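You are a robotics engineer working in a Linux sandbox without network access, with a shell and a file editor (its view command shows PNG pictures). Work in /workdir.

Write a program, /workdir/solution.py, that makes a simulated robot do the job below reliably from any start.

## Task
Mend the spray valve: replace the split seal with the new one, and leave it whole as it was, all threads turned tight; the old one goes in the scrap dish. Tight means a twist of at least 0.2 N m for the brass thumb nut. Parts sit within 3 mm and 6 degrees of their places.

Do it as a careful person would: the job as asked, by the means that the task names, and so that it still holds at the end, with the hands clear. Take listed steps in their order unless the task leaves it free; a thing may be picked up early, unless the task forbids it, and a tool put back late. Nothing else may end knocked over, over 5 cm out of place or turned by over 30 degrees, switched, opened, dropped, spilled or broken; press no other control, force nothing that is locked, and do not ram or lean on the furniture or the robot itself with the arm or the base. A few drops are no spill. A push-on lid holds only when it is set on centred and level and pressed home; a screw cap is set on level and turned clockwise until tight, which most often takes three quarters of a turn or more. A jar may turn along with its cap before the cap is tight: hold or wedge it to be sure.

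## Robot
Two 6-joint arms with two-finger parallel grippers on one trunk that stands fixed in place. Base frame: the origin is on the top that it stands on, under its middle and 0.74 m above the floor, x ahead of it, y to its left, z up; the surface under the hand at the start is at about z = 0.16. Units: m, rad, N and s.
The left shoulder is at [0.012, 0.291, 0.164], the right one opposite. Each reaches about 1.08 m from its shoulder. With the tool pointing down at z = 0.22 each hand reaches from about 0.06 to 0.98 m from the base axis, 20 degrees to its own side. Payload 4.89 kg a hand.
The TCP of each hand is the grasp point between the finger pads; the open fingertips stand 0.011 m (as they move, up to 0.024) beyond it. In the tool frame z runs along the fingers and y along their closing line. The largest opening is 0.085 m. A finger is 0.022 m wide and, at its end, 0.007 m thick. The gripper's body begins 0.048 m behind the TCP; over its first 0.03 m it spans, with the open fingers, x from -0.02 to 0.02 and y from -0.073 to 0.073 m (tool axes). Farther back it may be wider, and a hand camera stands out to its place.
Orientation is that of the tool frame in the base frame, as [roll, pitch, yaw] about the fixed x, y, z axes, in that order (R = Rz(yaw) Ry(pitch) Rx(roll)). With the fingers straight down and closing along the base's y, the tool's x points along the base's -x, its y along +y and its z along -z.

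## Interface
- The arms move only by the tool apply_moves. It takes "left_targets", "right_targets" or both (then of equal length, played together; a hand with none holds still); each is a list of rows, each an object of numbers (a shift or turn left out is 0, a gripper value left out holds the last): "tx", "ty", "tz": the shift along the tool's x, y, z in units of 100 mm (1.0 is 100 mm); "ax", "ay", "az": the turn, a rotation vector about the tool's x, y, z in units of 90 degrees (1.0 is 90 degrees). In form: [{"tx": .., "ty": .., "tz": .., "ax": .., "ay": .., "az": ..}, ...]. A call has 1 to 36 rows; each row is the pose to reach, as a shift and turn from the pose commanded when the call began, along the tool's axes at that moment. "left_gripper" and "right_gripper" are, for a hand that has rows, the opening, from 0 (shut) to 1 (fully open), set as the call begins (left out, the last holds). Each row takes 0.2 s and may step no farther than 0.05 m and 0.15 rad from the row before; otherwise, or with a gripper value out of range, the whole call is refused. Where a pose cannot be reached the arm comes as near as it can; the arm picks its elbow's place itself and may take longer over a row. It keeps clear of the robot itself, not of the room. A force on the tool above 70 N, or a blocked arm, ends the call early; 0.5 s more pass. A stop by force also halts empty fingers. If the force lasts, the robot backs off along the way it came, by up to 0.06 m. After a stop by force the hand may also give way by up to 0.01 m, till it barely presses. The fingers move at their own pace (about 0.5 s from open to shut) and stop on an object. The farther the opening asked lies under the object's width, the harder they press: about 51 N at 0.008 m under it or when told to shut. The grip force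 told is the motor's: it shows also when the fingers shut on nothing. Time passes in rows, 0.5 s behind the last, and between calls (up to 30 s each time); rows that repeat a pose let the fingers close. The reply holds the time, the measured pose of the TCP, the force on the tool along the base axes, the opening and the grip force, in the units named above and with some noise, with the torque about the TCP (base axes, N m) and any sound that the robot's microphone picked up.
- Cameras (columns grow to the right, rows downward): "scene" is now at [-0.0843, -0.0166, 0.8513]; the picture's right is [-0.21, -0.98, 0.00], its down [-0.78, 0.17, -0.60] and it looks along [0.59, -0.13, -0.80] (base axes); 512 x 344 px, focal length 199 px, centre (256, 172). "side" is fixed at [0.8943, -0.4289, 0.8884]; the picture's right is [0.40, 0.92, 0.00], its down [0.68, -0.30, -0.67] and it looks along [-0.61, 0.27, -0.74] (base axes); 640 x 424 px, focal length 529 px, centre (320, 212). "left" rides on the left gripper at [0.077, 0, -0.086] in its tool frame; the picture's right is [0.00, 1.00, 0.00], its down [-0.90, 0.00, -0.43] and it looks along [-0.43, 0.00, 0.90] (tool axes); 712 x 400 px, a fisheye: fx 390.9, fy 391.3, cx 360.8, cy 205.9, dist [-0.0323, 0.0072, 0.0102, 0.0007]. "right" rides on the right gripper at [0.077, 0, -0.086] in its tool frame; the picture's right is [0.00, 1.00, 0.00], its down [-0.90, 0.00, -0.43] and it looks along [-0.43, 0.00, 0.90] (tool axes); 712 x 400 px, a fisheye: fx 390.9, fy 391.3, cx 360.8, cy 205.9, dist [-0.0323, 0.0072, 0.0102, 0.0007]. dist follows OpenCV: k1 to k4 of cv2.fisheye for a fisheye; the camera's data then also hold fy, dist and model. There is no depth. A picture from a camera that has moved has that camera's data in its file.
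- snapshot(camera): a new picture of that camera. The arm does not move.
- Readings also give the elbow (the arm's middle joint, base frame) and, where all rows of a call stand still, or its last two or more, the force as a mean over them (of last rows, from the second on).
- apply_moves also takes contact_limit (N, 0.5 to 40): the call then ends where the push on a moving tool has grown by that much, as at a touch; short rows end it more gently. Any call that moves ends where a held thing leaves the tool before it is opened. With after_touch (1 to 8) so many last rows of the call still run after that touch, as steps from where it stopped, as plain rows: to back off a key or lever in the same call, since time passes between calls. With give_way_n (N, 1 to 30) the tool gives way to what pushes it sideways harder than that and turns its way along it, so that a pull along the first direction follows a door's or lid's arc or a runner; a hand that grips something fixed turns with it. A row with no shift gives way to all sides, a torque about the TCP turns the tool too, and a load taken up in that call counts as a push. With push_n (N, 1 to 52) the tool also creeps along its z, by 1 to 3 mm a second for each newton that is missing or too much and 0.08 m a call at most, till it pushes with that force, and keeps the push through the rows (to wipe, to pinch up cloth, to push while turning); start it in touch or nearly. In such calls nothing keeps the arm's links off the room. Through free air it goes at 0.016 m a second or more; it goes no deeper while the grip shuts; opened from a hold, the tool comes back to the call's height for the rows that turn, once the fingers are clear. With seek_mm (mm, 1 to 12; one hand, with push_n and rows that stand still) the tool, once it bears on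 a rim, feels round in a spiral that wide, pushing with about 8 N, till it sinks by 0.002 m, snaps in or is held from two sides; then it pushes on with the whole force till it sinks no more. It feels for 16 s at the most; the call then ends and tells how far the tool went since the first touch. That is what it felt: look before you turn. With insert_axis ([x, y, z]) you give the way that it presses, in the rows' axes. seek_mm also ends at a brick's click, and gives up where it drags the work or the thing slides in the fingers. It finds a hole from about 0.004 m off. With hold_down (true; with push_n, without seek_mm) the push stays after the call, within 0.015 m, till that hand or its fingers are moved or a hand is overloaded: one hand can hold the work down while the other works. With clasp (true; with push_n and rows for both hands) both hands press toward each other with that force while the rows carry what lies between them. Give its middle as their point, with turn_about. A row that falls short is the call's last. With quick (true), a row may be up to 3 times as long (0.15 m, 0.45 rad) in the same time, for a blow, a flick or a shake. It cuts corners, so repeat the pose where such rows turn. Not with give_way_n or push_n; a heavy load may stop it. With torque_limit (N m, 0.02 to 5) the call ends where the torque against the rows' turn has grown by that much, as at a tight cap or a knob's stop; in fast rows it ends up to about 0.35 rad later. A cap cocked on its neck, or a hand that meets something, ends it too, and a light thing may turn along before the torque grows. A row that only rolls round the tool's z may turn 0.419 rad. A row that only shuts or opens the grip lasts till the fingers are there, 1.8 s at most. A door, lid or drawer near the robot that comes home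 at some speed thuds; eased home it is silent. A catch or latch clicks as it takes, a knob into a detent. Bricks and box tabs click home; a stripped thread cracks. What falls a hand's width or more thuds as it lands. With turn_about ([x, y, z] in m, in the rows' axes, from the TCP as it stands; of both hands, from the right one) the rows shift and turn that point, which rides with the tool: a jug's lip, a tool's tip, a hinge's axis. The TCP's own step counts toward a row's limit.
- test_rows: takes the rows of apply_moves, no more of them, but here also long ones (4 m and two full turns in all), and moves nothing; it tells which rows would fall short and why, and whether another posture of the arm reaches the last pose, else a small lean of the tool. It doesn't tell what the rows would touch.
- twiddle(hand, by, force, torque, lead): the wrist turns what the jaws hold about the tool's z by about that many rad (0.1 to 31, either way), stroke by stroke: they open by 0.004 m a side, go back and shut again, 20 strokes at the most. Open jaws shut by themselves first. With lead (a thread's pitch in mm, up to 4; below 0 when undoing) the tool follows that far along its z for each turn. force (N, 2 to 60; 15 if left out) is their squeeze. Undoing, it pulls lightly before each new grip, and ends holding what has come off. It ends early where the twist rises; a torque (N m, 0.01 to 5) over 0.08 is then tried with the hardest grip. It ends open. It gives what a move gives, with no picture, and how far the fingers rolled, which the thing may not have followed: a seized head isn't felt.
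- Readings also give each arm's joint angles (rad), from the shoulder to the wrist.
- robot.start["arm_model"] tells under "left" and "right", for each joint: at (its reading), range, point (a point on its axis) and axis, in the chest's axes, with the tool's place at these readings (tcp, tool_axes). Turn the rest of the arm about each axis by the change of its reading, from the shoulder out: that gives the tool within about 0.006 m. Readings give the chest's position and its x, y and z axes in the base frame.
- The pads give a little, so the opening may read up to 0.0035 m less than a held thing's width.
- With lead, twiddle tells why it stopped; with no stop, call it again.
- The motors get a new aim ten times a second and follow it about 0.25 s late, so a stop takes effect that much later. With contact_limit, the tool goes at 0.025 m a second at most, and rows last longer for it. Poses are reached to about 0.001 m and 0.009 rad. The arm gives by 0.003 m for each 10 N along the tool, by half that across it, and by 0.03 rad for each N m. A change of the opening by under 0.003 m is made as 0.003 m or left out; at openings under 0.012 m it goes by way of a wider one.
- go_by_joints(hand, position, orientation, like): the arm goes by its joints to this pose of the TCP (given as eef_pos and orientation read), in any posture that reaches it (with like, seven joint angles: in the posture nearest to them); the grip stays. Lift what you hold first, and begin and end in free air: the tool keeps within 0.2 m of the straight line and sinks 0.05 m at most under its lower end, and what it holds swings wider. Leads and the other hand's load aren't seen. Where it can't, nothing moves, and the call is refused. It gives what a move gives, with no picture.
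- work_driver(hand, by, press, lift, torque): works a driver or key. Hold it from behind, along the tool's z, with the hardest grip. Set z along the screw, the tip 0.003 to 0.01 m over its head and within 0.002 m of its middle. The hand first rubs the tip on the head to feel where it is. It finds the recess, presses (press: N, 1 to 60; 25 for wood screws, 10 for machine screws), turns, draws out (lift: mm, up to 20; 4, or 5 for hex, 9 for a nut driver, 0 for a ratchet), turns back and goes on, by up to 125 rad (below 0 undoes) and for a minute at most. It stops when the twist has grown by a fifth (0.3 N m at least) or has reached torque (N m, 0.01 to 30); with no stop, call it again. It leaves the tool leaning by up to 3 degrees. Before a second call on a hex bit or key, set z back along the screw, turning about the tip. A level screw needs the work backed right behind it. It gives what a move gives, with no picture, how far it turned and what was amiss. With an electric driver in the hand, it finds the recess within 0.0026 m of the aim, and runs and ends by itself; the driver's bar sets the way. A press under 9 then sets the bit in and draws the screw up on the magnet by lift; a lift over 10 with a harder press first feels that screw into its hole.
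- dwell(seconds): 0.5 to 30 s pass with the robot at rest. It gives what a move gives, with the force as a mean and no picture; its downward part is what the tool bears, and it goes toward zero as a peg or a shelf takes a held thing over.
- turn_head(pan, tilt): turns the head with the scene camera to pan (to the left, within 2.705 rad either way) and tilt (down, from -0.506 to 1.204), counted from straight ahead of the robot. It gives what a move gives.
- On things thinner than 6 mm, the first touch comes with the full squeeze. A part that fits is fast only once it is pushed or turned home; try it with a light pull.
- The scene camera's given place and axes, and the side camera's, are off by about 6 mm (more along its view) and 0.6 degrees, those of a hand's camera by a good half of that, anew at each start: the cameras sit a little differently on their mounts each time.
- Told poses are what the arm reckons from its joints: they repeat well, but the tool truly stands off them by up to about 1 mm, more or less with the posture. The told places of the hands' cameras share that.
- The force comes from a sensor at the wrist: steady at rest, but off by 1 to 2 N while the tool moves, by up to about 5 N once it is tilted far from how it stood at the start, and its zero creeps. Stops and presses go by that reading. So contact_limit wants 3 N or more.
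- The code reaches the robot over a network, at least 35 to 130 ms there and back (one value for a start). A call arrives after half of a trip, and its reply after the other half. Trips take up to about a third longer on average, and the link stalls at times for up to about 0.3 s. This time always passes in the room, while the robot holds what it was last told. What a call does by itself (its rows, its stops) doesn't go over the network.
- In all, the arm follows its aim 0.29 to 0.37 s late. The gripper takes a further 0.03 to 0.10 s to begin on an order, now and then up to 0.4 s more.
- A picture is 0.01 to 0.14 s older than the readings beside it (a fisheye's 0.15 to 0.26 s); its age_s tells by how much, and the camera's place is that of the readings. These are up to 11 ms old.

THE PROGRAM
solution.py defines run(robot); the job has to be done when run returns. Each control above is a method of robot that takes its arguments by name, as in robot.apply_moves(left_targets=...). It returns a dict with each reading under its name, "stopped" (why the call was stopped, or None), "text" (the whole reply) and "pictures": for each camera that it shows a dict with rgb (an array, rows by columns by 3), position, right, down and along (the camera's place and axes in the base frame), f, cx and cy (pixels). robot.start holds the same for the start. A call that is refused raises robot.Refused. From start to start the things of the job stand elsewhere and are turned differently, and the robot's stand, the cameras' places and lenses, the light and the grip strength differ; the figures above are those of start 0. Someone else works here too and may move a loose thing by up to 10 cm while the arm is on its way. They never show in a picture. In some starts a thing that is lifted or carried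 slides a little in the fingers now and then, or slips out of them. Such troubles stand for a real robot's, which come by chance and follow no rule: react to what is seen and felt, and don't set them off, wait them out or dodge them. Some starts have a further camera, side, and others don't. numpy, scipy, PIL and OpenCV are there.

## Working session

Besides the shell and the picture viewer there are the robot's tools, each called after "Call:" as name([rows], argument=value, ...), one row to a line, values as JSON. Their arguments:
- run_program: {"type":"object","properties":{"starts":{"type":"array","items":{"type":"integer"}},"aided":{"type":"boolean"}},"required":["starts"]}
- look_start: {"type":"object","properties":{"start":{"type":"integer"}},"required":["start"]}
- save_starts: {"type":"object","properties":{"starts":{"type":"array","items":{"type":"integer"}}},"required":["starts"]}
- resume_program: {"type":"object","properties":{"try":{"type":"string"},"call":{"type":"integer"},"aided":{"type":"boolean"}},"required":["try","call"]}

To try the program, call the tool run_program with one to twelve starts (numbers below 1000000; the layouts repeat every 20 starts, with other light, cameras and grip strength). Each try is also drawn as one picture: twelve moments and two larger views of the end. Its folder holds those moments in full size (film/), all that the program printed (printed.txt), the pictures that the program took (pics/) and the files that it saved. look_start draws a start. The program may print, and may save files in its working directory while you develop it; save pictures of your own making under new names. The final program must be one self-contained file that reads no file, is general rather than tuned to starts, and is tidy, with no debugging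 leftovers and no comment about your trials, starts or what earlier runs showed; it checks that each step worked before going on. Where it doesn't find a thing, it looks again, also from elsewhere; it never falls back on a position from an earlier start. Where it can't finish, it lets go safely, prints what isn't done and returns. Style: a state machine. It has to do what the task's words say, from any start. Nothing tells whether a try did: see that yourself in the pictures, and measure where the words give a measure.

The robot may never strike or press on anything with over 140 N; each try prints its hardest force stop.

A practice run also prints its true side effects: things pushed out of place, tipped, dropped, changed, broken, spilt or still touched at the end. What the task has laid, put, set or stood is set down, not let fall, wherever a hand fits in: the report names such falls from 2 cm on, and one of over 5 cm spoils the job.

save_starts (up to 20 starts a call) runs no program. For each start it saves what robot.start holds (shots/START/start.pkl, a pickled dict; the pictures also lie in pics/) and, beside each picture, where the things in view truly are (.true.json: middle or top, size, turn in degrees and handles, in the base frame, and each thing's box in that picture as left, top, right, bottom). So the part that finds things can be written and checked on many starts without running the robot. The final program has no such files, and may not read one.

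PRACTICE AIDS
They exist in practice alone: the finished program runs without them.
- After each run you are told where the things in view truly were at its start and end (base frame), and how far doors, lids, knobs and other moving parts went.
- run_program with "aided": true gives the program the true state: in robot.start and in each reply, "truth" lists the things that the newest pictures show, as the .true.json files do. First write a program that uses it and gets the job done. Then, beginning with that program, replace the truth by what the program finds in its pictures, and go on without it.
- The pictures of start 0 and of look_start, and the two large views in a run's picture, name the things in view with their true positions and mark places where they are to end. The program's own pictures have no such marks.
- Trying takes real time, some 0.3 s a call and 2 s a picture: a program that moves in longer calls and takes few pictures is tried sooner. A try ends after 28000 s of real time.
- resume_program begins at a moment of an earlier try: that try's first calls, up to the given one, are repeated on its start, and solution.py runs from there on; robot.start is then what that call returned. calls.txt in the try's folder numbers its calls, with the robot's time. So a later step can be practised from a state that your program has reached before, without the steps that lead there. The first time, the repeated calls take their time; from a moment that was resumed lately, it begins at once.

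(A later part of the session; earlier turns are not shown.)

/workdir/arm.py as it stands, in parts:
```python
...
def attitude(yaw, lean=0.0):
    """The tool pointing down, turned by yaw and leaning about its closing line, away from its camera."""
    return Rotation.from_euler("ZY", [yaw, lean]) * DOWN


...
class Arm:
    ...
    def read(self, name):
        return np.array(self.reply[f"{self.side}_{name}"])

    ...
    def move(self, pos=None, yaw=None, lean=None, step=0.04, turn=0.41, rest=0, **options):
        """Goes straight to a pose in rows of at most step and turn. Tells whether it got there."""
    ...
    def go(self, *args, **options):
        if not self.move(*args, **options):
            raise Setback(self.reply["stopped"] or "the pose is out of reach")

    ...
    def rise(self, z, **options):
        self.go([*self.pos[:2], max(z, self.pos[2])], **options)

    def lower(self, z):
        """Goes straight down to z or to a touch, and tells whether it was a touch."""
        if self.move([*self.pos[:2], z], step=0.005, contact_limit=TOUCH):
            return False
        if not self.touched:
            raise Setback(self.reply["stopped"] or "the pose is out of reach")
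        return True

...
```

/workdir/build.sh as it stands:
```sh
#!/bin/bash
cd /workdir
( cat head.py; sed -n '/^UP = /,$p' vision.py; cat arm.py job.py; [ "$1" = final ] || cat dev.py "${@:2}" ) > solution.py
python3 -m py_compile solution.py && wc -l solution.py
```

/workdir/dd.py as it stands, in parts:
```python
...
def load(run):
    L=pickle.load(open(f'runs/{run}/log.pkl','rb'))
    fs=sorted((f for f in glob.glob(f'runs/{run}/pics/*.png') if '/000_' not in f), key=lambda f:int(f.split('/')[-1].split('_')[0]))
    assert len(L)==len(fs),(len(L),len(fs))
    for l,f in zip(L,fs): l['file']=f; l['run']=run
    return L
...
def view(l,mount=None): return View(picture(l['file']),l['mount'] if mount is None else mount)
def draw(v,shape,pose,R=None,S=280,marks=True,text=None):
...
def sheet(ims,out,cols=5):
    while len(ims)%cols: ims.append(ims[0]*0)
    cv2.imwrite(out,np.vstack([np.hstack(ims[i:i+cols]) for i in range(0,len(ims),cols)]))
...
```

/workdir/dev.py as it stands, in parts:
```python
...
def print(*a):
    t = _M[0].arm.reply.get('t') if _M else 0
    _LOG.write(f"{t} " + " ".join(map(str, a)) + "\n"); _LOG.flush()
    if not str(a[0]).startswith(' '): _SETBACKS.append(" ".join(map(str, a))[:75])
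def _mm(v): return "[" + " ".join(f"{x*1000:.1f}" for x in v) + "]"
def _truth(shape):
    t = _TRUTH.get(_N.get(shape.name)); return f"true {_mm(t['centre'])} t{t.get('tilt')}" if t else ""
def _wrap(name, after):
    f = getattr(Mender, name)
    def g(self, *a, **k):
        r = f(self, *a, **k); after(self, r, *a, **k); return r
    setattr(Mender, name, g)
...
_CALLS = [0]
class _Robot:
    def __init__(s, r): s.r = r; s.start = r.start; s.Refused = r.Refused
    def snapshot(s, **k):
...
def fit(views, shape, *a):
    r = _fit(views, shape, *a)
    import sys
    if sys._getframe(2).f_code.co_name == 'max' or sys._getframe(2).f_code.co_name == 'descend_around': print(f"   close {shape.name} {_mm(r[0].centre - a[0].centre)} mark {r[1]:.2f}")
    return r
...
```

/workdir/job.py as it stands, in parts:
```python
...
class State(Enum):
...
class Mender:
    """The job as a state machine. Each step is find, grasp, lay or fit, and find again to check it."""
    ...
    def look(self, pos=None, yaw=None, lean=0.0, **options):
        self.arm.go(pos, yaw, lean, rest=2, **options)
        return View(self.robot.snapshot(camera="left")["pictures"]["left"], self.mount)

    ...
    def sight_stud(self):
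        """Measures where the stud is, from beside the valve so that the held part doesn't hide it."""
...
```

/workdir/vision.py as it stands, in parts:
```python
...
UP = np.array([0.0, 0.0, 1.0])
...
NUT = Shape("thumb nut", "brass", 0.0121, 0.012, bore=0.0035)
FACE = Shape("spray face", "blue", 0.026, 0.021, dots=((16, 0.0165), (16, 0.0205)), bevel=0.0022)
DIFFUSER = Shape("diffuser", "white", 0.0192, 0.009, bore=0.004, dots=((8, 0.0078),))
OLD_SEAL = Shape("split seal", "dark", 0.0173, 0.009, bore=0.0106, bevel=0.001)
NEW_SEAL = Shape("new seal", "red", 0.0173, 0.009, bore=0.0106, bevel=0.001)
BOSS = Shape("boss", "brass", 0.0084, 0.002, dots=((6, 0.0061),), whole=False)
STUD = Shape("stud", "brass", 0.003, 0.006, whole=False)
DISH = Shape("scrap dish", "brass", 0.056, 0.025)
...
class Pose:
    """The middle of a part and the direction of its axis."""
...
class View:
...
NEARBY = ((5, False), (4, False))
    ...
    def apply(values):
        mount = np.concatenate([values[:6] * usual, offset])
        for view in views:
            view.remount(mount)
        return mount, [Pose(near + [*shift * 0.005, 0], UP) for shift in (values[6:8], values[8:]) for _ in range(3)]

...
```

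Call:
run_program(starts=[1,2,3,4,5,6,7,9,10,11,12,29], aided=true)

```text
start 1: the program ran to its end; ended at 530 s after 332 calls; force stops 0; side effects: none; picture: runs/015_start1/film.png
truly, at the start (base frame, m): clamped spray valve middle [0.22, -0.055, 0.059], turned -130.0 degrees; new seal middle [0.366, -0.24, 0.013], turned 90.0 degrees; spray face middle [0.185, -0.097, 0.1], turned -130.0 degrees; brass thumb nut middle [0.185, -0.097, 0.117], turned -130.0 degrees; spv scrap top [0.318, 0.152, 0.004], turned -85.0 degrees; spray valve leaflet middle [0.574, -0.093, 0.133], turned -83.0 degrees; green t-shirt middle [0.392, -0.828, 0.044], its own corners (two of the hem, then the upper outer ends) [[0.297, -0.837, 0.005], [0.402, -0.808, 0.002], [0.311, -0.957, 0.012], [0.322, -0.768, 0.001]], the middle of its top edge [0.503, -0.86, 0.005], 12% lying open; scrap dish middle [0.318, 0.152, 0.013], turned -85.0 degrees
truly, at the end (base frame, m): clamped spray valve middle [0.219, -0.055, 0.059], turned -131.0 degrees; new seal middle [0.183, -0.096, 0.094], turned 87.0 degrees; spray face middle [0.183, -0.096, 0.101], turned -129.0 degrees; brass thumb nut middle [0.183, -0.096, 0.117], turned 157.0 degrees; split seal middle [0.317, 0.151, 0.009], turned -132.0 degrees; spv scrap top [0.318, 0.152, 0.004], turned -85.0 degrees; scrap dish middle [0.318, 0.152, 0.013], turned -85.0 degrees; spray valve leaflet middle [0.574, -0.093, 0.133], turned -83.0 degrees
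twists [0.1  0.24 0.31 0.44] | The valve is mended and the split seal is in the dish.

start 2: the program ran to its end; ended at 575 s after 366 calls; force stops 0; side effects: none; picture: runs/015_start2/film.png
truly, at the start (base frame, m): clamped spray valve middle [0.283, -0.09, 0.059], turned -68.0 degrees; new seal middle [0.296, -0.354, 0.013], turned -87.0 degrees; spray face middle [0.304, -0.141, 0.1], turned -68.0 degrees; brass thumb nut middle [0.304, -0.141, 0.117], turned -68.0 degrees; spv scrap top [0.229, 0.104, 0.004], turned -81.0 degrees; spray valve leaflet middle [0.519, -0.137, 0.133], turned -85.0 degrees; spares board middle [0.286, -0.312, 0.004], turned -87.0 degrees
truly, at the end (base frame, m): clamped spray valve middle [0.283, -0.09, 0.059], turned -68.0 degrees; new seal middle [0.303, -0.141, 0.094], turned -88.0 degrees; spray face middle [0.303, -0.141, 0.101], turned -75.0 degrees; brass thumb nut middle [0.303, -0.141, 0.117], turned -157.0 degrees; split seal middle [0.229, 0.104, 0.009], turned -72.0 degrees; spv scrap top [0.229, 0.104, 0.004], turned -81.0 degrees; scrap dish middle [0.229, 0.104, 0.013], turned -81.0 degrees; spray valve leaflet middle [0.519, -0.137, 0.133], turned -85.0 degrees
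twists [0.13 0.29 0.38] | The valve is mended and the split seal is in the dish.

start 3: the program ran to its end; ended at 618 s after 386 calls; force stops 0; side effects: none; picture: runs/015_start3/film.png
truly, at the start (base frame, m): clamped spray valve middle [0.349, -0.026, 0.059], turned -124.0 degrees; new seal middle [0.353, -0.235, 0.013], turned -26.0 degrees; spray face middle [0.318, -0.071, 0.1], turned -124.0 degrees; brass thumb nut middle [0.318, -0.071, 0.117], turned -124.0 degrees; spv scrap top [0.339, 0.228, 0.004], turned -104.0 degrees; spray valve leaflet middle [0.573, -0.049, 0.133], turned -87.0 degrees; scrap dish middle [0.339, 0.228, 0.013], turned -104.0 degrees; spares board middle [0.334, -0.238, 0.004], turned -87.0 degrees
truly, at the end (base frame, m): clamped spray valve middle [0.347, -0.025, 0.059], turned -125.0 degrees; new seal middle [0.316, -0.07, 0.094], turned -30.0 degrees; spray face middle [0.316, -0.07, 0.101], turned -123.0 degrees; brass thumb nut middle [0.316, -0.07, 0.117], turned 129.0 degrees; split seal middle [0.338, 0.229, 0.009], turned -124.0 degrees; spv scrap top [0.339, 0.228, 0.004], turned -104.0 degrees; scrap dish middle [0.339, 0.228, 0.013], turned -104.0 degrees; spray valve leaflet middle [0.573, -0.049, 0.133], turned -87.0 degrees
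grasp (diffuser): it has been moved | twists [0.14 0.15 0.24 0.36] | The valve is mended and the split seal is in the dish.

start 4: the program ran to its end; ended at 1227 s after 664 calls; force stops 0; side effects: spv nut is still touched; picture: runs/015_start4/film.png
truly, at the start (base frame, m): clamped spray valve middle [0.232, -0.077, 0.059], turned -109.0 degrees; new seal middle [0.283, -0.312, 0.013], turned 100.0 degrees; spray face middle [0.214, -0.129, 0.1], turned -109.0 degrees; brass thumb nut middle [0.214, -0.129, 0.117], turned -109.0 degrees; spv scrap top [0.346, 0.133, 0.004], turned -109.0 degrees; spray valve leaflet middle [0.552, -0.105, 0.133], turned -93.0 degrees; spares board middle [0.34, -0.3, 0.004], turned -90.0 degrees; scrap dish middle [0.346, 0.133, 0.013], turned -109.0 degrees; green t-shirt middle [0.392, -0.828, 0.044], its own corners (two of the hem, then the upper outer ends) [[0.297, -0.837, 0.005], [0.402, -0.808, 0.002], [0.311, -0.957, 0.012], [0.322, -0.768, 0.001]], the middle of its top edge [0.503, -0.86, 0.005], 12% lying open
truly, at the end (base frame, m): clamped spray valve middle [0.232, -0.077, 0.059], turned -109.0 degrees; new seal middle [0.213, -0.129, 0.095], turned -180.0 degrees; spray face middle [0.213, -0.128, 0.101], turned -150.0 degrees; brass thumb nut middle [0.214, -0.129, 0.117], turned -85.0 degrees; split seal middle [0.346, 0.134, 0.009], turned -108.0 degrees; spv scrap top [0.346, 0.134, 0.004], turned -109.0 degrees; spares board middle [0.34, -0.3, 0.004], turned -90.0 degrees; scrap dish middle [0.346, 0.134, 0.013], turned -109.0 degrees; spray valve leaflet middle [0.552, -0.105, 0.133], turned -93.0 degrees
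Traceback (most recent call last):
  File "solution.py", line 1199, in run
    m = Mender(_Robot(robot)); _M.append(m); m.run()
                                             ~~~~~^^
  File "solution.py", line 659, in run
    state = getattr(self, state.name.lower())()
  File "solution.py", line 1164, in g
    if self.arm.reply['t'] > 1150: raise RuntimeError('too long')
                                   ^^^^^^^^^^^^^^^^^^^^^^^^^^^^^^
RuntimeError: too long

lay (thumb nut): stopped in row 6 (left hand): the held thing left the tool | screw (thumb nut): the thread does not take | screw (thumb nut): the thread does not take | screw (thumb nut): the thread does not take | screw (thumb nut): the thread does not take | screw (thumb nut): the thread does not take | screw (thumb nut): the thread does not take | Traceback (most recent call last):
  File "solution.py", line 1199, in run

start 5: the program ran to its end; ended at 574 s after 358 calls; force stops 0; side effects: none; picture: runs/015_start5/film.png
truly, at the start (base frame, m): clamped spray valve middle [0.294, 0.028, 0.059], turned -93.0 degrees; new seal middle [0.256, -0.233, 0.013], turned -95.0 degrees; spray face middle [0.292, -0.027, 0.1], turned -93.0 degrees; brass thumb nut middle [0.292, -0.027, 0.117], turned -93.0 degrees; spv scrap top [0.257, 0.26, 0.004], turned -84.0 degrees; spray valve leaflet middle [0.516, -0.086, 0.133], turned -85.0 degrees; spares board middle [0.288, -0.197, 0.004], turned -89.0 degrees
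truly, at the end (base frame, m): clamped spray valve middle [0.293, 0.028, 0.059], turned -93.0 degrees; new seal middle [0.29, -0.027, 0.094], turned -20.0 degrees; spray face middle [0.29, -0.028, 0.101], turned -93.0 degrees; brass thumb nut middle [0.29, -0.027, 0.117], turned 156.0 degrees; split seal middle [0.256, 0.26, 0.009], turned -98.0 degrees; spv scrap top [0.257, 0.26, 0.004], turned -84.0 degrees; scrap dish middle [0.257, 0.26, 0.013], turned -84.0 degrees
twists [0.21 0.17 0.17 0.02 0.3  0.54] | The valve is mended and the split seal is in the dish.

start 6: the program ran to its end; ended at 561 s after 362 calls; force stops 0; side effects: none; picture: runs/015_start6/film.png
truly, at the start (base frame, m): clamped spray valve middle [0.352, -0.04, 0.059], turned -71.0 degrees; new seal middle [0.261, -0.266, 0.013], turned 174.0 degrees; spray face middle [0.37, -0.092, 0.1], turned -71.0 degrees; brass thumb nut middle [0.37, -0.092, 0.117], turned -71.0 degrees; spv scrap top [0.325, 0.224, 0.004], turned -50.0 degrees; spray valve leaflet middle [0.572, -0.14, 0.133], turned -89.0 degrees; spares board middle [0.34, -0.25, 0.004], turned -90.0 degrees; scrap dish middle [0.325, 0.224, 0.013], turned -50.0 degrees
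truly, at the end (base frame, m): clamped spray valve middle [0.351, -0.04, 0.059], turned -71.0 degrees; new seal middle [0.37, -0.092, 0.094], turned 170.0 degrees; spray face middle [0.369, -0.092, 0.1], turned -85.0 degrees; brass thumb nut middle [0.37, -0.092, 0.117], turned 112.0 degrees; split seal middle [0.323, 0.223, 0.009], turned -72.0 degrees; spv scrap top [0.325, 0.223, 0.004], turned -50.0 degrees; scrap dish middle [0.325, 0.223, 0.013], turned -50.0 degrees
grasp (thumb nut): it did not come up | twists [ 0.07  0.07  0.07  0.13  0.06 -0.04  0.11  0.13  0.16  0.15  0.22   | The valve is mended and the split seal is in the dish.

start 7: the program ran to its end; ended at 580 s after 358 calls; force stops 0; side effects: none; picture: runs/015_start7/film.png
truly, at the start (base frame, m): clamped spray valve middle [0.206, 0.018, 0.059], turned -112.0 degrees; new seal middle [0.323, -0.146, 0.013], turned -63.0 degrees; spray face middle [0.186, -0.033, 0.1], turned -112.0 degrees; brass thumb nut middle [0.186, -0.033, 0.117], turned -112.0 degrees; spv scrap top [0.327, 0.273, 0.004], turned -79.0 degrees; spray valve leaflet middle [0.544, -0.091, 0.133], turned -90.0 degrees; scrap dish middle [0.327, 0.273, 0.013], turned -79.0 degrees; spares board middle [0.333, -0.187, 0.004], turned -92.0 degrees
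truly, at the end (base frame, m): clamped spray valve middle [0.205, 0.019, 0.059], turned -112.0 degrees; new seal middle [0.185, -0.032, 0.094], turned -69.0 degrees; spray face middle [0.184, -0.033, 0.1], turned -122.0 degrees; brass thumb nut middle [0.184, -0.032, 0.117], turned 77.0 degrees; split seal middle [0.326, 0.273, 0.009], turned -108.0 degrees; spv scrap top [0.327, 0.273, 0.004], turned -79.0 degrees; scrap dish middle [0.327, 0.273, 0.013], turned -79.0 degrees
twists [0.12 0.06 0.   0.11 0.11 0.12 0.16 0.15 0.19 0.18 0.23 0.26 0.36] | The valve is mended and the split seal is in the dish.

start 9: the program ran to its end; ended at 604 s after 369 calls; force stops 0; side effects: none; picture: runs/015_start9/film.png
truly, at the start (base frame, m): clamped spray valve middle [0.311, -0.06, 0.059], turned -85.0 degrees; new seal middle [0.235, -0.363, 0.013], turned 90.0 degrees; spray face middle [0.316, -0.115, 0.1], turned -85.0 degrees; brass thumb nut middle [0.316, -0.115, 0.117], turned -85.0 degrees; spv scrap top [0.275, 0.169, 0.004], turned -66.0 degrees; spray valve leaflet middle [0.514, -0.049, 0.133], turned -88.0 degrees
truly, at the end (base frame, m): clamped spray valve middle [0.31, -0.061, 0.059], turned -85.0 degrees; new seal middle [0.314, -0.116, 0.094], turned 96.0 degrees; spray face middle [0.314, -0.116, 0.101], turned -84.0 degrees; brass thumb nut middle [0.315, -0.115, 0.117], turned 165.0 degrees; split seal middle [0.274, 0.171, 0.009], turned -84.0 degrees; spv scrap top [0.275, 0.169, 0.004], turned -66.0 degrees; scrap dish middle [0.275, 0.169, 0.013], turned -66.0 degrees; spray valve leaflet middle [0.514, -0.049, 0.133], turned -88.0 degrees
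grasp (new seal): it has been moved | twists [ 0.11 -0.06  0.27  0.54] | The valve is mended and the split seal is in the dish.

start 10: the program ran to its end; ended at 693 s after 467 calls; force stops 0; side effects: none; picture: runs/015_start10/film.png
truly, at the start (base frame, m): clamped spray valve middle [0.311, 0.028, 0.059], turned -120.0 degrees; new seal middle [0.303, -0.229, 0.013], turned -162.0 degrees; spray face middle [0.283, -0.019, 0.1], turned -120.0 degrees; brass thumb nut middle [0.283, -0.019, 0.117], turned -120.0 degrees; spv scrap top [0.357, 0.254, 0.004], turned -70.0 degrees; spray valve leaflet middle [0.555, 0.066, 0.133], turned -86.0 degrees; scrap dish middle [0.357, 0.254, 0.013], turned -70.0 degrees
truly, at the end (base frame, m): clamped spray valve middle [0.31, 0.028, 0.059], turned -121.0 degrees; new seal middle [0.282, -0.019, 0.094], turned 106.0 degrees; spray face middle [0.281, -0.019, 0.1], turned -125.0 degrees; brass thumb nut middle [0.282, -0.019, 0.117], turned 37.0 degrees; split seal middle [0.357, 0.254, 0.009], turned -119.0 degrees; spv scrap top [0.357, 0.254, 0.004], turned -70.0 degrees; scrap dish middle [0.357, 0.254, 0.013], turned -70.0 degrees; spray valve leaflet middle [0.555, 0.066, 0.133], turned -86.0 degrees
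fit (new seal): the stud is not seen | fit (new seal): the stud is not seen | fit (new seal): the stud is not seen | fit (new seal): the stud is not seen | fit (new seal): the stud is not seen | fit (new seal): the stud is not seen | twists [0.1  0.11 0.12 0.16 0.17 0.21 0.23 0.27 0.35] | The valve is mended and the split seal is in the dish.

start 11: the program ran to its end; ended at 561 s after 350 calls; force stops 0; side effects: none; picture: runs/015_start11/film.png
truly, at the start (base frame, m): clamped spray valve middle [0.23, 0.017, 0.059], turned -128.0 degrees; new seal middle [0.287, -0.139, 0.013], turned 69.0 degrees; spray face middle [0.196, -0.026, 0.1], turned -128.0 degrees; brass thumb nut middle [0.196, -0.026, 0.117], turned -128.0 degrees; spv scrap top [0.36, 0.253, 0.004], turned -78.0 degrees; spray valve leaflet middle [0.543, -0.114, 0.133], turned -92.0 degrees; scrap dish middle [0.36, 0.253, 0.013], turned -78.0 degrees; spares board middle [0.312, -0.208, 0.004], turned -112.0 degrees
truly, at the end (base frame, m): clamped spray valve middle [0.229, 0.018, 0.059], turned -129.0 degrees; new seal middle [0.194, -0.025, 0.094], turned 70.0 degrees; spray face middle [0.195, -0.025, 0.101], turned -129.0 degrees; brass thumb nut middle [0.195, -0.025, 0.117], turned 119.0 degrees; split seal middle [0.359, 0.253, 0.009], turned -129.0 degrees; spv scrap top [0.36, 0.253, 0.004], turned -78.0 degrees; scrap dish middle [0.36, 0.253, 0.013], turned -78.0 degrees
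fit (new seal): the stud is not seen | twists [ 0.16  0.1  -0.01  0.27  0.64] | The valve is mended and the split seal is in the dish.

start 12: the program ran to its end; ended at 548 s after 344 calls; force stops 0; side effects: none; picture: runs/015_start12/film.png
truly, at the start (base frame, m): clamped spray valve middle [0.293, 0.006, 0.059], turned -122.0 degrees; new seal middle [0.257, -0.249, 0.013], turned -172.0 degrees; spray face middle [0.263, -0.041, 0.1], turned -122.0 degrees; brass thumb nut middle [0.263, -0.041, 0.117], turned -122.0 degrees; spv scrap top [0.312, 0.238, 0.004], turned -129.0 degrees; spray valve leaflet middle [0.528, 0.063, 0.133], turned -89.0 degrees; scrap dish middle [0.312, 0.238, 0.013], turned -129.0 degrees; spares board middle [0.311, -0.222, 0.004], turned -104.0 degrees
truly, at the end (base frame, m): clamped spray valve middle [0.293, 0.006, 0.059], turned -123.0 degrees; new seal middle [0.263, -0.04, 0.094], turned -173.0 degrees; spray face middle [0.264, -0.041, 0.101], turned -122.0 degrees; brass thumb nut middle [0.263, -0.041, 0.117], turned 119.0 degrees; split seal middle [0.313, 0.239, 0.009], turned -122.0 degrees; spv scrap top [0.312, 0.238, 0.004], turned -129.0 degrees; scrap dish middle [0.312, 0.238, 0.013], turned -129.0 degrees; spray valve leaflet middle [0.528, 0.063, 0.133], turned -89.0 degrees
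twists [ 0.24  0.12  0.11 -0.09  0.26  0.58] | The valve is mended and the split seal is in the dish.

start 29: the program ran to its end; ended at 574 s after 356 calls; force stops 0; side effects: none; picture: runs/015_start29/film.png
truly, at the start (base frame, m): clamped spray valve middle [0.311, -0.061, 0.059], turned -85.0 degrees; new seal middle [0.235, -0.363, 0.013], turned 90.0 degrees; spray face middle [0.316, -0.115, 0.1], turned -85.0 degrees; brass thumb nut middle [0.316, -0.115, 0.117], turned -85.0 degrees; spv scrap top [0.275, 0.169, 0.004], turned -66.0 degrees; spray valve leaflet middle [0.514, -0.05, 0.133], turned -88.0 degrees; green t-shirt middle [0.342, -0.828, 0.044], its own corners (two of the hem, then the upper outer ends) [[0.247, -0.837, 0.005], [0.352, -0.808, 0.002], [0.261, -0.957, 0.012], [0.272, -0.768, 0.001]], the middle of its top edge [0.453, -0.86, 0.005], 12% lying open; bench cloth middle [0.981, -0.642, 0.163], its own corners [[0.88, -0.519, 0.163], [0.874, -0.755, 0.163], [1.076, -0.762, 0.163], [1.081, -0.526, 0.163]], 100% lying open
truly, at the end (base frame, m): clamped spray valve middle [0.31, -0.061, 0.059], turned -85.0 degrees; new seal middle [0.314, -0.116, 0.094], turned -146.0 degrees; spray face middle [0.314, -0.115, 0.101], turned -84.0 degrees; brass thumb nut middle [0.315, -0.115, 0.117], turned 164.0 degrees; split seal middle [0.274, 0.17, 0.009], turned -84.0 degrees; spv scrap top [0.275, 0.169, 0.004], turned -66.0 degrees; scrap dish middle [0.275, 0.169, 0.013], turned -66.0 degrees; spray valve leaflet middle [0.514, -0.05, 0.133], turned -88.0 degrees
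fit (new seal): the stud is not seen | twists [0.14 0.19 0.32 0.43] | The valve is mended and the split seal is in the dish.
```

```bash
cd /workdir; grep -n "thumb nut" runs/015_start4/log.txt | head -20; awk '/== fit thumb nut/{f=1} f' runs/015_start4/log.txt | head -50 | cut -c1-170
```

```text
1:0.0  == stow thumb nut call 0
2:2.2  == survey thumb nut call 4
5:48.9  == find thumb nut call 35
7:58.2  == unscrew thumb nut call 41
12:143.1  == lay thumb nut call 80
15:144.9 lay (thumb nut): stopped in row 6 (left hand): the held thing left the tool; the commanded pose is now the measured one
16:144.9  == recover thumb nut call 81
17:145.9  == find thumb nut call 82
106:430.7  == find thumb nut call 276
108:437.5  == grasp thumb nut call 282
111:450.7    close thumb nut [0.5 0.2 -2.1] mark 0.60
112:450.7    close thumb nut [0.5 0.2 -2.2] mark 0.59
114:455.8  == fit thumb nut call 290
119:463.6  == find thumb nut call 297
121:469.9  == grasp thumb nut call 303
124:479.6    close thumb nut [0.0 -0.2 -1.2] mark 0.52
125:479.6    close thumb nut [0.0 -0.2 -1.1] mark 0.50
127:486.0  == fit thumb nut call 312
132:493.6  == find thumb nut call 319
134:499.9  == screw thumb nut call 325
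455.8  == fit thumb nut call 290
457.7    track True [214.6 -128.9 100.5]
457.7    stud [214.6 -128.9 100.5] pic 292
457.7    held [0.1 -0.2 20.9] slant 0.11 w0.0248 g41.8
460.1       295 [212.2 -128.3 145.5] F[0.7, -0.6, 1.5] T0.01 w0.0248 g41.7 q1.107 3 (left hand): the force on the too 
463.6  == find thumb nut call 297
469.9    examine [214.4 -128.5 124.7] -> [218.3 -127.3 122.2] t30 mark 0.63 true [218.0 -127.0 122.0] t151 pic 303
469.9  == grasp thumb nut call 303
469.9    plan [227.9 -124.1 139.7] [0.32 0.53 0.  ]
475.9       306 [228.3 -124.3 139.9] F[-1.7, 0.8, 0.2] T0.09 w0.0408 g0.1 q1.093  
479.6    close thumb nut [0.0 -0.2 -1.2] mark 0.52
479.6    close thumb nut [0.0 -0.2 -1.1] mark 0.50
480.9       310 [228.1 -124.0 175.2] F[-1.7, 0.6, -1.0] T0.07 w0.026 g41.9 q1.094  
486.0  == fit thumb nut call 312
487.7    track True [214.5 -128.9 100.5]
487.7    stud [214.5 -128.9 100.5] pic 314
487.7    held [0.6 -0.4 20.8] slant 0.09 w0.026 g41.5
490.1       317 [213.7 -128.7 145.4] F[0.8, 0.3, 1.4] T0.0 w0.026 g41.7 q1.094 3 (left hand): the force on the too 
493.6  == find thumb nut call 319
499.9    examine [215.1 -129.1 124.6] -> [218.3 -128.2 122.0] t29 mark 0.63 true [218.0 -128.0 122.0] t152 pic 325
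499.9  == screw thumb nut call 325
503.8       328 [214.0 -128.9 137.3] F[0.6, 0.0, 0.6] T0.0 w0.0415 g0.1 q1.709  
507.1    close thumb nut [-0.6 -0.1 1.2] mark 0.67
507.1    close thumb nut [-0.6 -0.1 1.1] mark 0.67
510.9       334 [213.8 -129.2 138.1] F[-0.4, 0.1, 3.2] T0.01 w0.0248 g42.5 q-2.702  
520.4       338 [213.7 -128.9 138.2] F[0.2, -0.4, 3.1] T0.01 w0.026 g42.0 q-2.7  
530.2       342 [213.8 -129.2 137.9] F[-0.3, 0.1, 3.1] T0.01 w0.0252 g41.8 q-2.704  
539.6       346 [213.5 -128.5 137.9] F[-2.7, 1.5, 3.5] T0.01 w0.0256 g42.0 q-2.704  
549.5       350 [213.9 -128.7 137.7] F[-2.0, 1.8, 3.2] T0.02 w0.0256 g41.7 q-2.702  
559.4       354 [214.1 -129.0 138.2] F[0.9, 0.4, 3.7] T0.01 w0.0252 g42.1 q-2.704  
568.9       358 [213.9 -129.0 137.7] F[-0.5, 0.1, 3.2] T0.02 w0.026 g42.0 q-2.697  
578.8       362 [214.2 -129.0 137.8] F[0.2, 0.3, 3.0] T0.01 w0.0248 g41.8 q-2.702  
588.2       366 [214.1 -129.0 138.4] F[0.0, 0.6, 3.6] T0.03 w0.026 g42.0 q-2.704  
598.1       370 [214.4 -128.6 138.0] F[-0.3, -0.4, 3.3] T0.04 w0.0256 g41.5 q-2.698  
607.5       374 [214.1 -128.8 137.6] F[-0.2, 0.0, 0.3] T-0.01 w0.0252 g41.6 q-2.697  
611.1 screw (thumb nut): the thread does not take
611.1  == recover thumb nut call 374
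613.8  == find thumb nut call 376
624.5    examine [218.3 -128.2 122.0] -> [214.2 -129.0 117.2] t0 mark 0.51 true [214.0 -129.0 117.0] t180 pic 383
624.5  == screw thumb nut call 383
628.3       386 [214.4 -128.7 137.4] F[0.5, 0.5, 0.5] T0.0 w0.0413 g0.1 q1.703  
631.6    close thumb nut [1.1 0.8 -2.7] mark 0.43
631.6    close thumb nut [2.1 1.3 -3.3] mark 0.36
635.5       392 [213.8 -129.3 138.1] F[-0.4, 0.4, 3.3] T0.03 w0.026 g41.6 q-2.695  
645.0       396 [213.8 -128.4 137.6] F[-2.5, 1.9, 3.4] T0.01 w0.0248 g41.4 q-2.695  
654.9       400 [213.8 -128.6 137.5] F[0.1, 0.2, 0.6] T-0.01 w0.026 g41.8 q-2.695  
664.4       404 [214.3 -128.3 137.6] F[0.3, 0.4, 3.4] T0.0 w0.0252 g41.7 q-2.698  
674.2       408 [213.8 -129.0 137.6] F[0.4, 0.3, 0.2] T-0.01 w0.0256 g41.8 q-2.695  
683.9       412 [213.9 -129.1 138.0] F[0.3, 0.0, 3.0] T0.0 w0.026 g41.8 q-2.693  
693.4       416 [213.7 -128.7 137.7] F[0.7, 0.8, 3.4] T0.01 w0.0248 g41.8 q-2.698  
```

```bash
cd /workdir; for s in 1 2 3 5 6 7 9 10 11 12 29; do echo "--- $s"; awk '/== screw thumb nut/{f=1} f' runs/015_start$s/log.txt | grep -E "^[0-9.]+ +[0-9]+ \[" | awk '{printf "%s %s%s | ", $9, $12, ($13?"*":"")}'; echo; grep twists runs/015_start$s/log.txt; done; grep -B8 -A6 "did not come up" runs/015_start6/log.txt | cut -c1-170
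```

```text
--- 1
T0.01 q0.433 | T0.02 q-2.705 | T0.03 q-2.709 | T0.02 q-2.705 | T0.02 q-2.705 | T0.01 q-2.7 | T0.01 q-2.705 | T-0.11 q-1.559* | 
510.1 twists [0.1  0.24 0.31 0.44]
--- 2
T0.02 q1.593 | T0.03 q-2.697 | T0.04 q-2.702 | T0.0 q-2.7 | T0.05 q-2.702 | T0.05 q-2.7 | T0.05 q-2.698 | T-0.07 q-1.613* | 
554.7 twists [0.13 0.29 0.38]
--- 3
T0.02 q1.497 | T0.04 q-2.695 | T0.03 q-2.695 | T0.03 q-2.691 | T0.04 q-2.695 | T0.06 q-2.698 | T0.05 q-2.698 | T-0.07 q-1.62* | 
597.4 twists [0.14 0.15 0.24 0.36]
--- 5
T0.01 q1.477 | T0.04 q-2.697 | T0.03 q-2.697 | T0.02 q-2.695 | T0.03 q-2.704 | T0.03 q-2.702 | T0.03 q-2.702 | T-0.1 q-1.567* | 
553.8 twists [0.21 0.17 0.17 0.02 0.3  0.54]
--- 6
T0.01 q0.152 | T0.04 q-2.707 | T0.03 q-2.707 | T0.03 q-2.709 | T0.04 q-2.705 | T0.04 q-2.709 | T0.03 q-2.705 | T-0.11 q-2.552* | 
541.9 twists [ 0.07  0.07  0.07  0.13  0.06 -0.04  0.11  0.13  0.16  0.15  0.22  0.24
--- 7
T0.02 q1.66 | T0.02 q-2.691 | T0.03 q-2.697 | T0.04 q-2.691 | T0.01 q-2.693 | T0.02 q-2.693 | T0.03 q-2.697 | T-0.16 q-2.527* | 
558.5 twists [0.12 0.06 0.   0.11 0.11 0.12 0.16 0.15 0.19 0.18 0.23 0.26 0.36]
--- 9
T0.01 q0.25 | T0.02 q-2.705 | T0.02 q-2.705 | T0.02 q-2.705 | T0.03 q-2.707 | T0.03 q-2.704 | T0.03 q-2.705 | T-0.38 q-1.655* | 
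583.5 twists [ 0.11 -0.06  0.27  0.54]
--- 10
T0.02 q0.18 | T0.06 q-2.698 | T0.06 q-2.698 | T0.01 q-2.7 | T0.03 q-2.704 | T0.06 q-2.705 | T0.04 q-2.709 | T-0.16 q-2.459* | 
672.3 twists [0.1  0.11 0.12 0.16 0.17 0.21 0.23 0.27 0.35]
--- 11
T0.0 q0.339 | T0.02 q-2.709 | T0.03 q-2.707 | T0.01 q-2.712 | T0.04 q-2.707 | T0.03 q-2.709 | T0.03 q-2.705 | T0.14 q-2.014* | 
540.1 twists [ 0.16  0.1  -0.01  0.27  0.64]
--- 12
T0.01 q1.536 | T0.03 q-2.695 | T0.01 q-2.704 | T0.02 q-2.695 | T0.02 q-2.704 | T0.01 q-2.7 | T-0.01 q-2.704 | T-0.33 q-1.761* | 
527.6 twists [ 0.24  0.12  0.11 -0.09  0.26  0.58]
--- 29
T0.02 q0.246 | T0.03 q-2.698 | T0.02 q-2.702 | T0.03 q-2.7 | T0.03 q-2.698 | T0.01 q-2.698 | T0.02 q-2.7 | T-0.05 q-1.614* | 
552.2 twists [0.14 0.19 0.32 0.43]
384.1  == find thumb nut call 248
392.6    examine [259.1 -60.7 7.7] -> [259.1 -60.6 7.6] t0 mark 0.86 true [260.0 -60.0 6.0] t0 pic 256
392.6  == grasp thumb nut call 256
392.6    plan [259.1 -60.6 27.8] [ 0.  0. -0.]
397.2       259 [258.2 -60.0 27.9] F[0.1, -0.9, -0.3] T0.02 w0.0412 g0.0 q0.925  
404.8    close thumb nut [0.6 0.1 -2.3] mark 0.58
404.8    close thumb nut [1.2 0.3 -3.1] mark 0.66
406.0       263 [258.7 -60.2 58.3] F[0.5, -0.8, -0.6] T-0.01 w0.0125 g0.0 q0.916 8 (left hand): the held thing left  
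407.9 grasp (thumb nut): it did not come up
407.9  == recover thumb nut call 263
409.6  == find thumb nut call 264
417.5    examine [259.1 -60.6 7.6] -> [259.7 -59.9 7.4] t0 mark 0.79 true [260.0 -60.0 6.0] t0 pic 272
417.5  == grasp thumb nut call 272
417.5    plan [259.7 -59.9 27.6] [ 0.  0. -0.]
422.1       275 [259.8 -59.9 27.3] F[0.0, -0.9, -0.5] T0.02 w0.0412 g0.1 q0.918  
```

```bash
cd /workdir; sed -n 10,22p runs/015_start4/log.txt | cut -c1-170; sed -n 106,113p runs/015_start4/log.txt | cut -c1-170; python3 - <<'E'
from dd import *
ims=[]
for run,rng in (('015_start4',[(82,112),(276,330),(378,389)]),('015_start6',[(256,262)])):
  for l in load(run):
    T=l['truth'].get('brass thumb nut')
    if any(a<=l['call']<=b for a,b in rng) and T and 'overview' not in l['tag']:
        v=view(l); c=np.array(T['centre']); ims.append(draw(v,NUT,Pose(c,UP),S=240,marks=False,text=f"{run[4:]} {l['call']} t{T['tilt']}"))
sheet(ims[:32],'v/a.png',8)
E
```

```text
63.7    close spray face [0.3 -0.2 -0.7] mark 0.51
138.6       79 [214.0 -128.5 143.3] F[0.4, -0.3, -0.1] T-0.02 w0.0248 g42.3 q2.698  
143.1  == lay thumb nut call 80
143.1    park [320.0 -180.0 6.0] 0.40
143.1       81 [269.0 -154.7 164.9] F[-0.3, -0.1, 0.2] T-0.01 w0.0 g33.6 q2.0 6 (left hand): the held thing left  {'heard': 'thud'}
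144.9 lay (thumb nut): stopped in row 6 (left hand): the held thing left the tool; the commanded pose is now the measured one
144.9  == recover thumb nut call 81
145.9  == find thumb nut call 82
152.1    examine [214.3 -128.7 123.0] -> [226.7 -128.4 87.0] t0 mark 0.03 true [341.0 -144.0 6.0] t180 pic 88
183.3    examine [342.0 -142.0 5.0] -> [341.1 -144.1 8.1] t0 mark 0.85 true [341.0 -144.0 6.0] t180 pic 112
183.3  == find spray face call 112
190.6    track True [213.2 -128.5 100.5]
190.6  == grasp spray face call 118
430.7  == find thumb nut call 276
437.5    examine [341.1 -144.1 8.1] -> [341.4 -143.8 6.6] t0 mark 0.42 true [341.0 -144.0 6.0] t180 pic 282
437.5  == grasp thumb nut call 282
437.5    plan [341.4 -143.8 26.8] [ 0.48  0.   -0.  ]
443.0       285 [341.1 -143.6 26.8] F[0.3, 0.3, 0.3] T0.01 w0.0415 g0.1 q1.374  
450.7    close thumb nut [0.5 0.2 -2.1] mark 0.60
450.7    close thumb nut [0.5 0.2 -2.2] mark 0.59
452.0       289 [340.5 -143.4 62.1] F[0.1, 0.2, -0.4] T-0.01 w0.0248 g42.1 q1.374  
```

View /workdir/v/a.png

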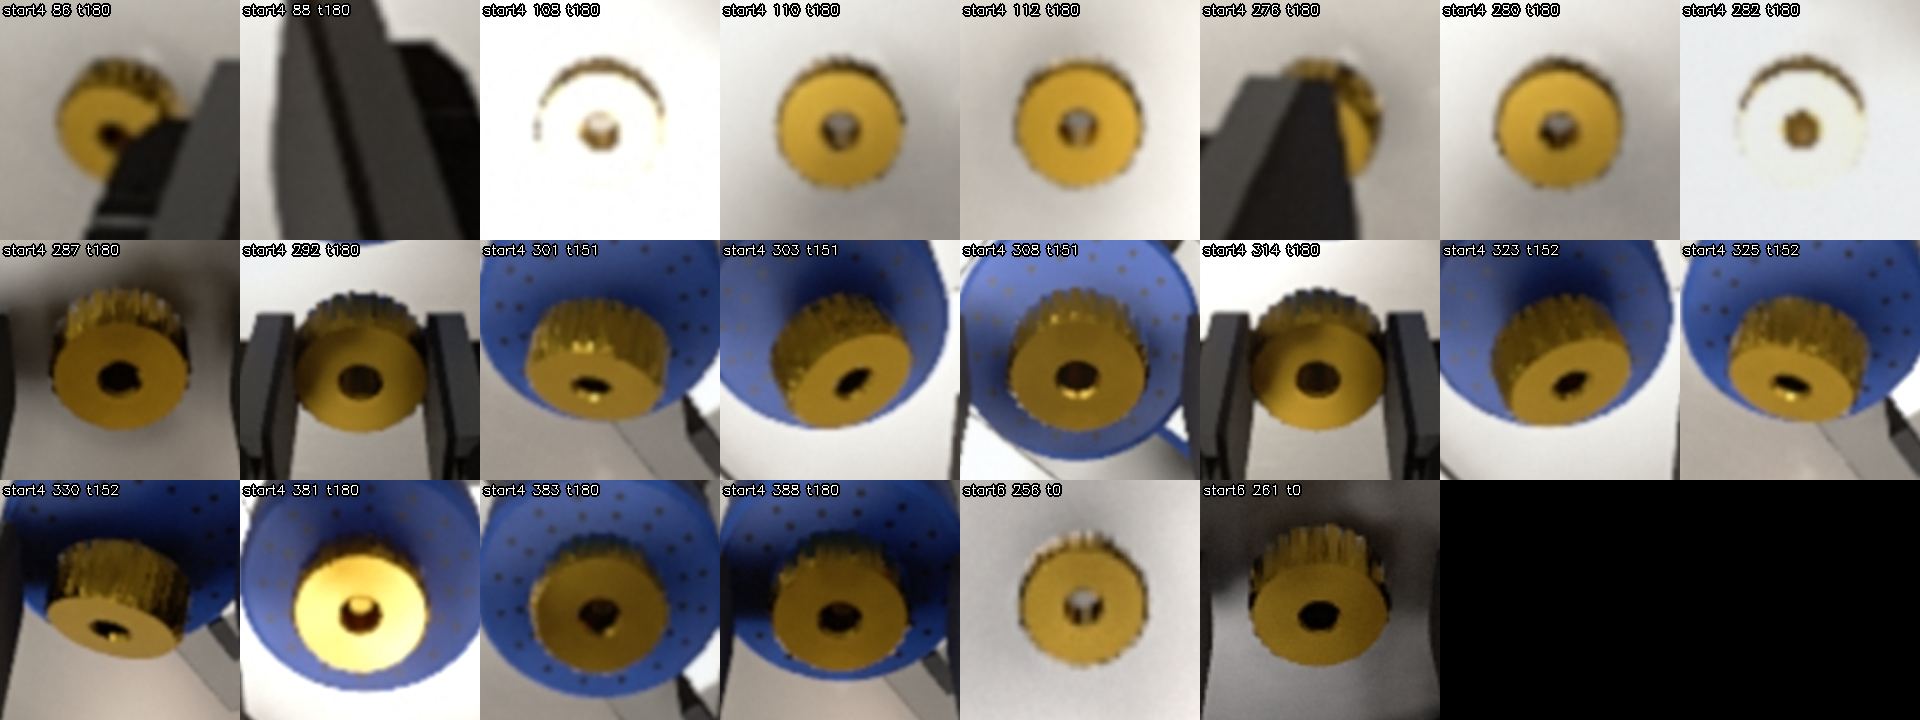

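```bash
cd /workdir; python3 - <<'E'
s=open('dev.py').read()
s=s.replace('''        if self.arm.reply['t'] > 1150''','''        _STATES[_CALLS[0]] = (name, _enc({k: v for k, v in vars(self).items() if k not in ('robot', 'arm', 'idle_arm')}), (self.arm.pos, self.arm.yaw, self.arm.lean))
        pickle.dump(_STATES, open('states.pkl', 'wb'))
        if self.arm.reply['t'] > _LIMIT''')
s=s.replace('''def _wrap(''','''_STATES = {}; _LIMIT = 1300; _RESUME = None; _HOOK = None
_SH = {s.name: s for s in (NUT, FACE, DIFFUSER, OLD_SEAL, NEW_SEAL, BOSS, STUD, DISH)}
def _enc(x):
    if isinstance(x, Shape): return 'shape:' + x.name
    if isinstance(x, Pose): return ('pose', x.centre.copy(), x.axis.copy())
    if isinstance(x, dict): return {_enc(k): _enc(v) for k, v in x.items()}
    if isinstance(x, (list, tuple, set)): return type(x)(map(_enc, x))
    return x.astype(np.float16) if isinstance(x, np.ndarray) and x.size > 1000 else x
def _dec(x):
    if isinstance(x, str) and x.startswith('shape:'): return _SH[x[6:]]
    if isinstance(x, tuple) and len(x) == 3 and isinstance(x[0], str) and x[0] == 'pose': return Pose(x[1], x[2])
    if isinstance(x, dict): return {_dec(k): _dec(v) for k, v in x.items()}
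    if isinstance(x, (list, tuple, set)): return type(x)(map(_dec, x))
    return x.astype(float) if isinstance(x, np.ndarray) else x
def _wrap(''',1)
s=s.replace("s.start = r.start;","s.start = {'arm_model': {'left': {'point': [[.06, .42, 0]]}, 'right': {'point': [[.06, -.42, 0]]}}, **r.start};")
s=s.replace('''_M.append(m); m.run()''','''_M.append(m)
        if _RESUME:
            import base64, zlib
            _CALLS[0], (name, state, at) = pickle.loads(zlib.decompress(base64.b64decode(_RESUME)))
            vars(m).update(_dec(state))
            if at: m.arm.pos, m.arm.yaw, m.arm.lean = at; m.arm.frame = attitude(*at[1:])
            m.stow = lambda: (vars(m).pop('stow'), State[name.upper()])[1]
        (_HOOK or Mender.run)(m)''')
open('dev.py','w').write(s)
E
cat > resume.py <<'E'
import sys,pickle,zlib,base64,subprocess
def write(call,state,extra):
    open('dev_resume.py','w').write(f"_RESUME = {base64.b64encode(zlib.compress(pickle.dumps((call,state),2)))!r}\n")
    subprocess.run(['./build.sh','dev','dev_resume.py',*extra])
if __name__=='__main__':
    S=pickle.load(open(f'runs/{sys.argv[1]}/states.pkl','rb')); c=int(sys.argv[2]); write(c,S[c],sys.argv[3:]); print(S[c][0])
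E
cat > hook.py <<'E'
def _HOOK(m):
    arm = m.arm
    m.held = Pose(np.array([0, 0, .021]), -UP)
    view = m.sight_stud()
    at, turn = arm.measured
    pose, mark = fit([view], NUT, Pose(at + turn.apply(m.held.centre), UP), 3, NEARBY)
    off = pose.centre - at; print(' held', _mm(off), mark)
    for dx in (0, 0.0005):
        arm.go([*(m.valve[:2] - off[:2] + [dx, 0]), arm.pos[2]])
        arm.go([*arm.pos[:2], 0.155], rest=2)
        v = m.look(); print(' ', _truth(NUT))
        arm.lower(0.13)
        v = m.look(); print(' ', _truth(NUT))
        if arm.pos[2] + off[2] > 0.12:
            arm.move(rest=2, push_n=8, seek_mm=3); print(' seek', arm.reply['text'][-400:])
            v = m.look(); print(' ', _truth(NUT))
        arm.move(arm.pos - .0005 * UP, arm.yaw - 3.5, torque_limit=0.15)
        v = m.look(); print(' ', _truth(NUT))
        arm.move(arm.pos + .01 * UP, step=0.002, contact_limit=4)
        v = m.look(); print(' pulled', _truth(NUT))
        if arm.touched: break
        arm.rise(0.165); arm.go(yaw=0)
E
python3 - <<'E'
from dd import *
import resume
l=[l for l in load('015_start4') if l['call']==292][0]
st=dict(mount=l['mount'],valve=np.array([.2146,-.1289,.1005]),handle=np.array([.32,.95,0]),dish=np.array([.346,.134,0]),stack=['shape:new seal','shape:diffuser','shape:spray face'],threaded=False,step=7)
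resume.write(290,('fit',st,None),['hook.py'])
E
```

```text
1248 solution.py
```

Call:
resume_program(try="015_start4", call=290, aided=true)

```text
start 4: the program ran to its end; ended at 511 s after 35 calls; force stops 0; side effects: spv nut is still touched; picture: runs/016_start4/film.png
truly, at the start (base frame, m): clamped spray valve middle [0.232, -0.077, 0.059], turned -109.0 degrees; new seal middle [0.283, -0.312, 0.013], turned 100.0 degrees; spray face middle [0.214, -0.129, 0.1], turned -109.0 degrees; brass thumb nut middle [0.214, -0.129, 0.117], turned -109.0 degrees; spv scrap top [0.346, 0.133, 0.004], turned -109.0 degrees; spray valve leaflet middle [0.552, -0.105, 0.133], turned -93.0 degrees; spares board middle [0.34, -0.3, 0.004], turned -90.0 degrees; scrap dish middle [0.346, 0.133, 0.013], turned -109.0 degrees; green t-shirt middle [0.392, -0.828, 0.044], its own corners (two of the hem, then the upper outer ends) [[0.297, -0.837, 0.005], [0.402, -0.808, 0.002], [0.311, -0.957, 0.012], [0.322, -0.768, 0.001]], the middle of its top edge [0.503, -0.86, 0.005], 12% lying open
truly, at the end (base frame, m): clamped spray valve middle [0.23, -0.077, 0.059], turned -108.0 degrees; new seal middle [0.212, -0.13, 0.095], turned 102.0 degrees; spray face middle [0.213, -0.128, 0.129], turned -100.0 degrees; brass thumb nut middle [0.213, -0.128, 0.145], turned 179.0 degrees; split seal middle [0.346, 0.134, 0.009], turned -108.0 degrees; spv scrap top [0.346, 0.134, 0.004], turned -109.0 degrees; spares board middle [0.34, -0.3, 0.004], turned -90.0 degrees; scrap dish middle [0.346, 0.134, 0.013], turned -109.0 degrees; spray valve leaflet middle [0.552, -0.105, 0.133], turned -93.0 degrees
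```

```bash
cd /workdir; cut -c1-420 runs/016_start4/log.txt
```

```text
457.7    track True [214.7 -129.1 100.5]
457.7    stud [214.7 -129.1 100.5] pic 292
457.7  held [0.3 -0.6 -21.5] 0.4563121795654297
461.7   true [214.0 -128.0 134.0] t180
461.7       297 [214.2 -128.3 137.8] F[0.2, 0.2, 1.5] T0.01 w0.0248 g41.6 q1.061 5 (left hand): the force on the too 
464.9   true [214.0 -129.0 117.0] t180
464.9       300 [214.4 -128.2 137.8] F[0.5, -0.1, 0.4] T0.0 w0.0248 g41.7 q-2.436  
468.9   true [214.0 -128.0 117.0] t180
468.9       303 [214.4 -128.6 147.2] F[0.7, 0.0, -0.6] T-0.01 w0.0248 g41.5 q-2.436  
472.3  pulled true [214.0 -128.0 126.0] t180
479.6   true [215.0 -129.0 134.0] t180
479.6       312 [214.8 -129.0 146.1] F[-0.5, 1.0, -0.8] T-0.01 w0.0248 g42.1 q1.061 4 (left hand): the force on the too 
482.6   true [215.0 -129.0 126.0] t179
482.6       315 [213.1 -128.6 137.3] F[0.6, 0.6, 1.8] T-0.02 w0.0248 g41.7 q1.061 3 (left hand): it sank and bears ag {'the left tool went since the first touch': [-0.0013, 0.0001, -0.0004]}
498.5  seek , 0.588]
left joints allow a turn about the tool's z of: [4.014, -1.92]
the left tool went since the first touch: [-0.0013, 0.0001, -0.0004]
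chest position: [0.0, -0.0001, 0.1641]
chest axes: [[1.0, 0.0, 0.0], [0.0, 1.0, 0.0], [0.0, 0.0, 1.0]]
head pan, tilt: [-0.248, 1.047]
stopped in row 3 (left hand): it sank and bears again, or is held from two sides; the commanded pose is now the measured one
499.9   true [213.0 -129.0 117.0] t180
499.9       318 [213.1 -128.8 137.3] F[-0.1, 0.6, 0.7] T0.0 w0.0248 g41.4 q-2.433  
504.0   true [213.0 -129.0 117.0] t179
504.0       321 [213.0 -128.7 146.8] F[0.4, 0.1, -0.7] T-0.02 w0.0248 g41.6 q-2.435  
507.4  pulled true [213.0 -129.0 126.0] t179
```

```bash
cd /workdir; ls runs/016_start4 runs/016_start4/film; python3 - <<'E'
from dd import *
ims=[]
for l in load('016_start4'):
    print(l['call'],{k:(t['centre'],t['tilt'],t['yaw']) for k,t in l['truth'].items() if k in('spray face','brass thumb nut','diffuser','new seal')})
    ims.append(cv2.imread(l['file'])[150:400,230:490])
sheet(ims,'v/a.png',6)
E
```

```text
runs/016_start4:
calls.txt
film
film.png
log.pkl
log.txt
pics
printed.txt
solution.py

runs/016_start4/film:
00_0s.png
01_28s.png
02_53s.png
03_78s.png
04_106s.png
05_139s.png
06_174s.png
07_215s.png
08_270s.png
09_340s.png
10_422s.png
11_511s.png
292 {'new seal': ([0.213, -0.129, 0.095], 0, 102.0), 'spray face': ([0.214, -0.129, 0.101], 0, -105.0), 'brass thumb nut': ([0.249, -0.129, 0.144], 180, 178.0)}
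296 {'new seal': ([0.213, -0.129, 0.095], 0, 102.0), 'spray face': ([0.214, -0.129, 0.101], 0, -105.0), 'brass thumb nut': ([0.214, -0.128, 0.134], 180, 178.0)}
299 {'new seal': ([0.213, -0.129, 0.095], 0, 102.0), 'spray face': ([0.214, -0.129, 0.101], 0, -105.0), 'brass thumb nut': ([0.214, -0.129, 0.117], 180, 178.0)}
302 {'new seal': ([0.213, -0.129, 0.095], 0, 101.0), 'spray face': ([0.214, -0.128, 0.101], 0, 59.0), 'brass thumb nut': ([0.214, -0.128, 0.117], 180, -22.0)}
305 {'new seal': ([0.213, -0.129, 0.095], 0, 101.0), 'spray face': ([0.214, -0.128, 0.11], 0, 59.0), 'brass thumb nut': ([0.214, -0.128, 0.126], 180, -22.0)}
311 {'new seal': ([0.213, -0.129, 0.095], 0, 101.0), 'spray face': ([0.215, -0.129, 0.118], 0, -101.0), 'brass thumb nut': ([0.215, -0.129, 0.134], 180, 178.0)}
314 {'new seal': ([0.213, -0.129, 0.095], 0, 101.0), 'spray face': ([0.214, -0.129, 0.109], 1, -101.0), 'brass thumb nut': ([0.215, -0.129, 0.126], 179, 178.0)}
317 {'new seal': ([0.212, -0.13, 0.095], 0, 102.0), 'spray face': ([0.213, -0.129, 0.101], 0, -99.0), 'brass thumb nut': ([0.213, -0.129, 0.117], 180, 180.0)}
320 {'new seal': ([0.212, -0.13, 0.095], 0, 102.0), 'spray face': ([0.213, -0.129, 0.101], 1, 60.0), 'brass thumb nut': ([0.213, -0.129, 0.117], 179, -21.0)}
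323 {'new seal': ([0.212, -0.13, 0.095], 0, 102.0), 'spray face': ([0.213, -0.129, 0.11], 1, 60.0), 'brass thumb nut': ([0.213, -0.129, 0.126], 179, -21.0)}
```

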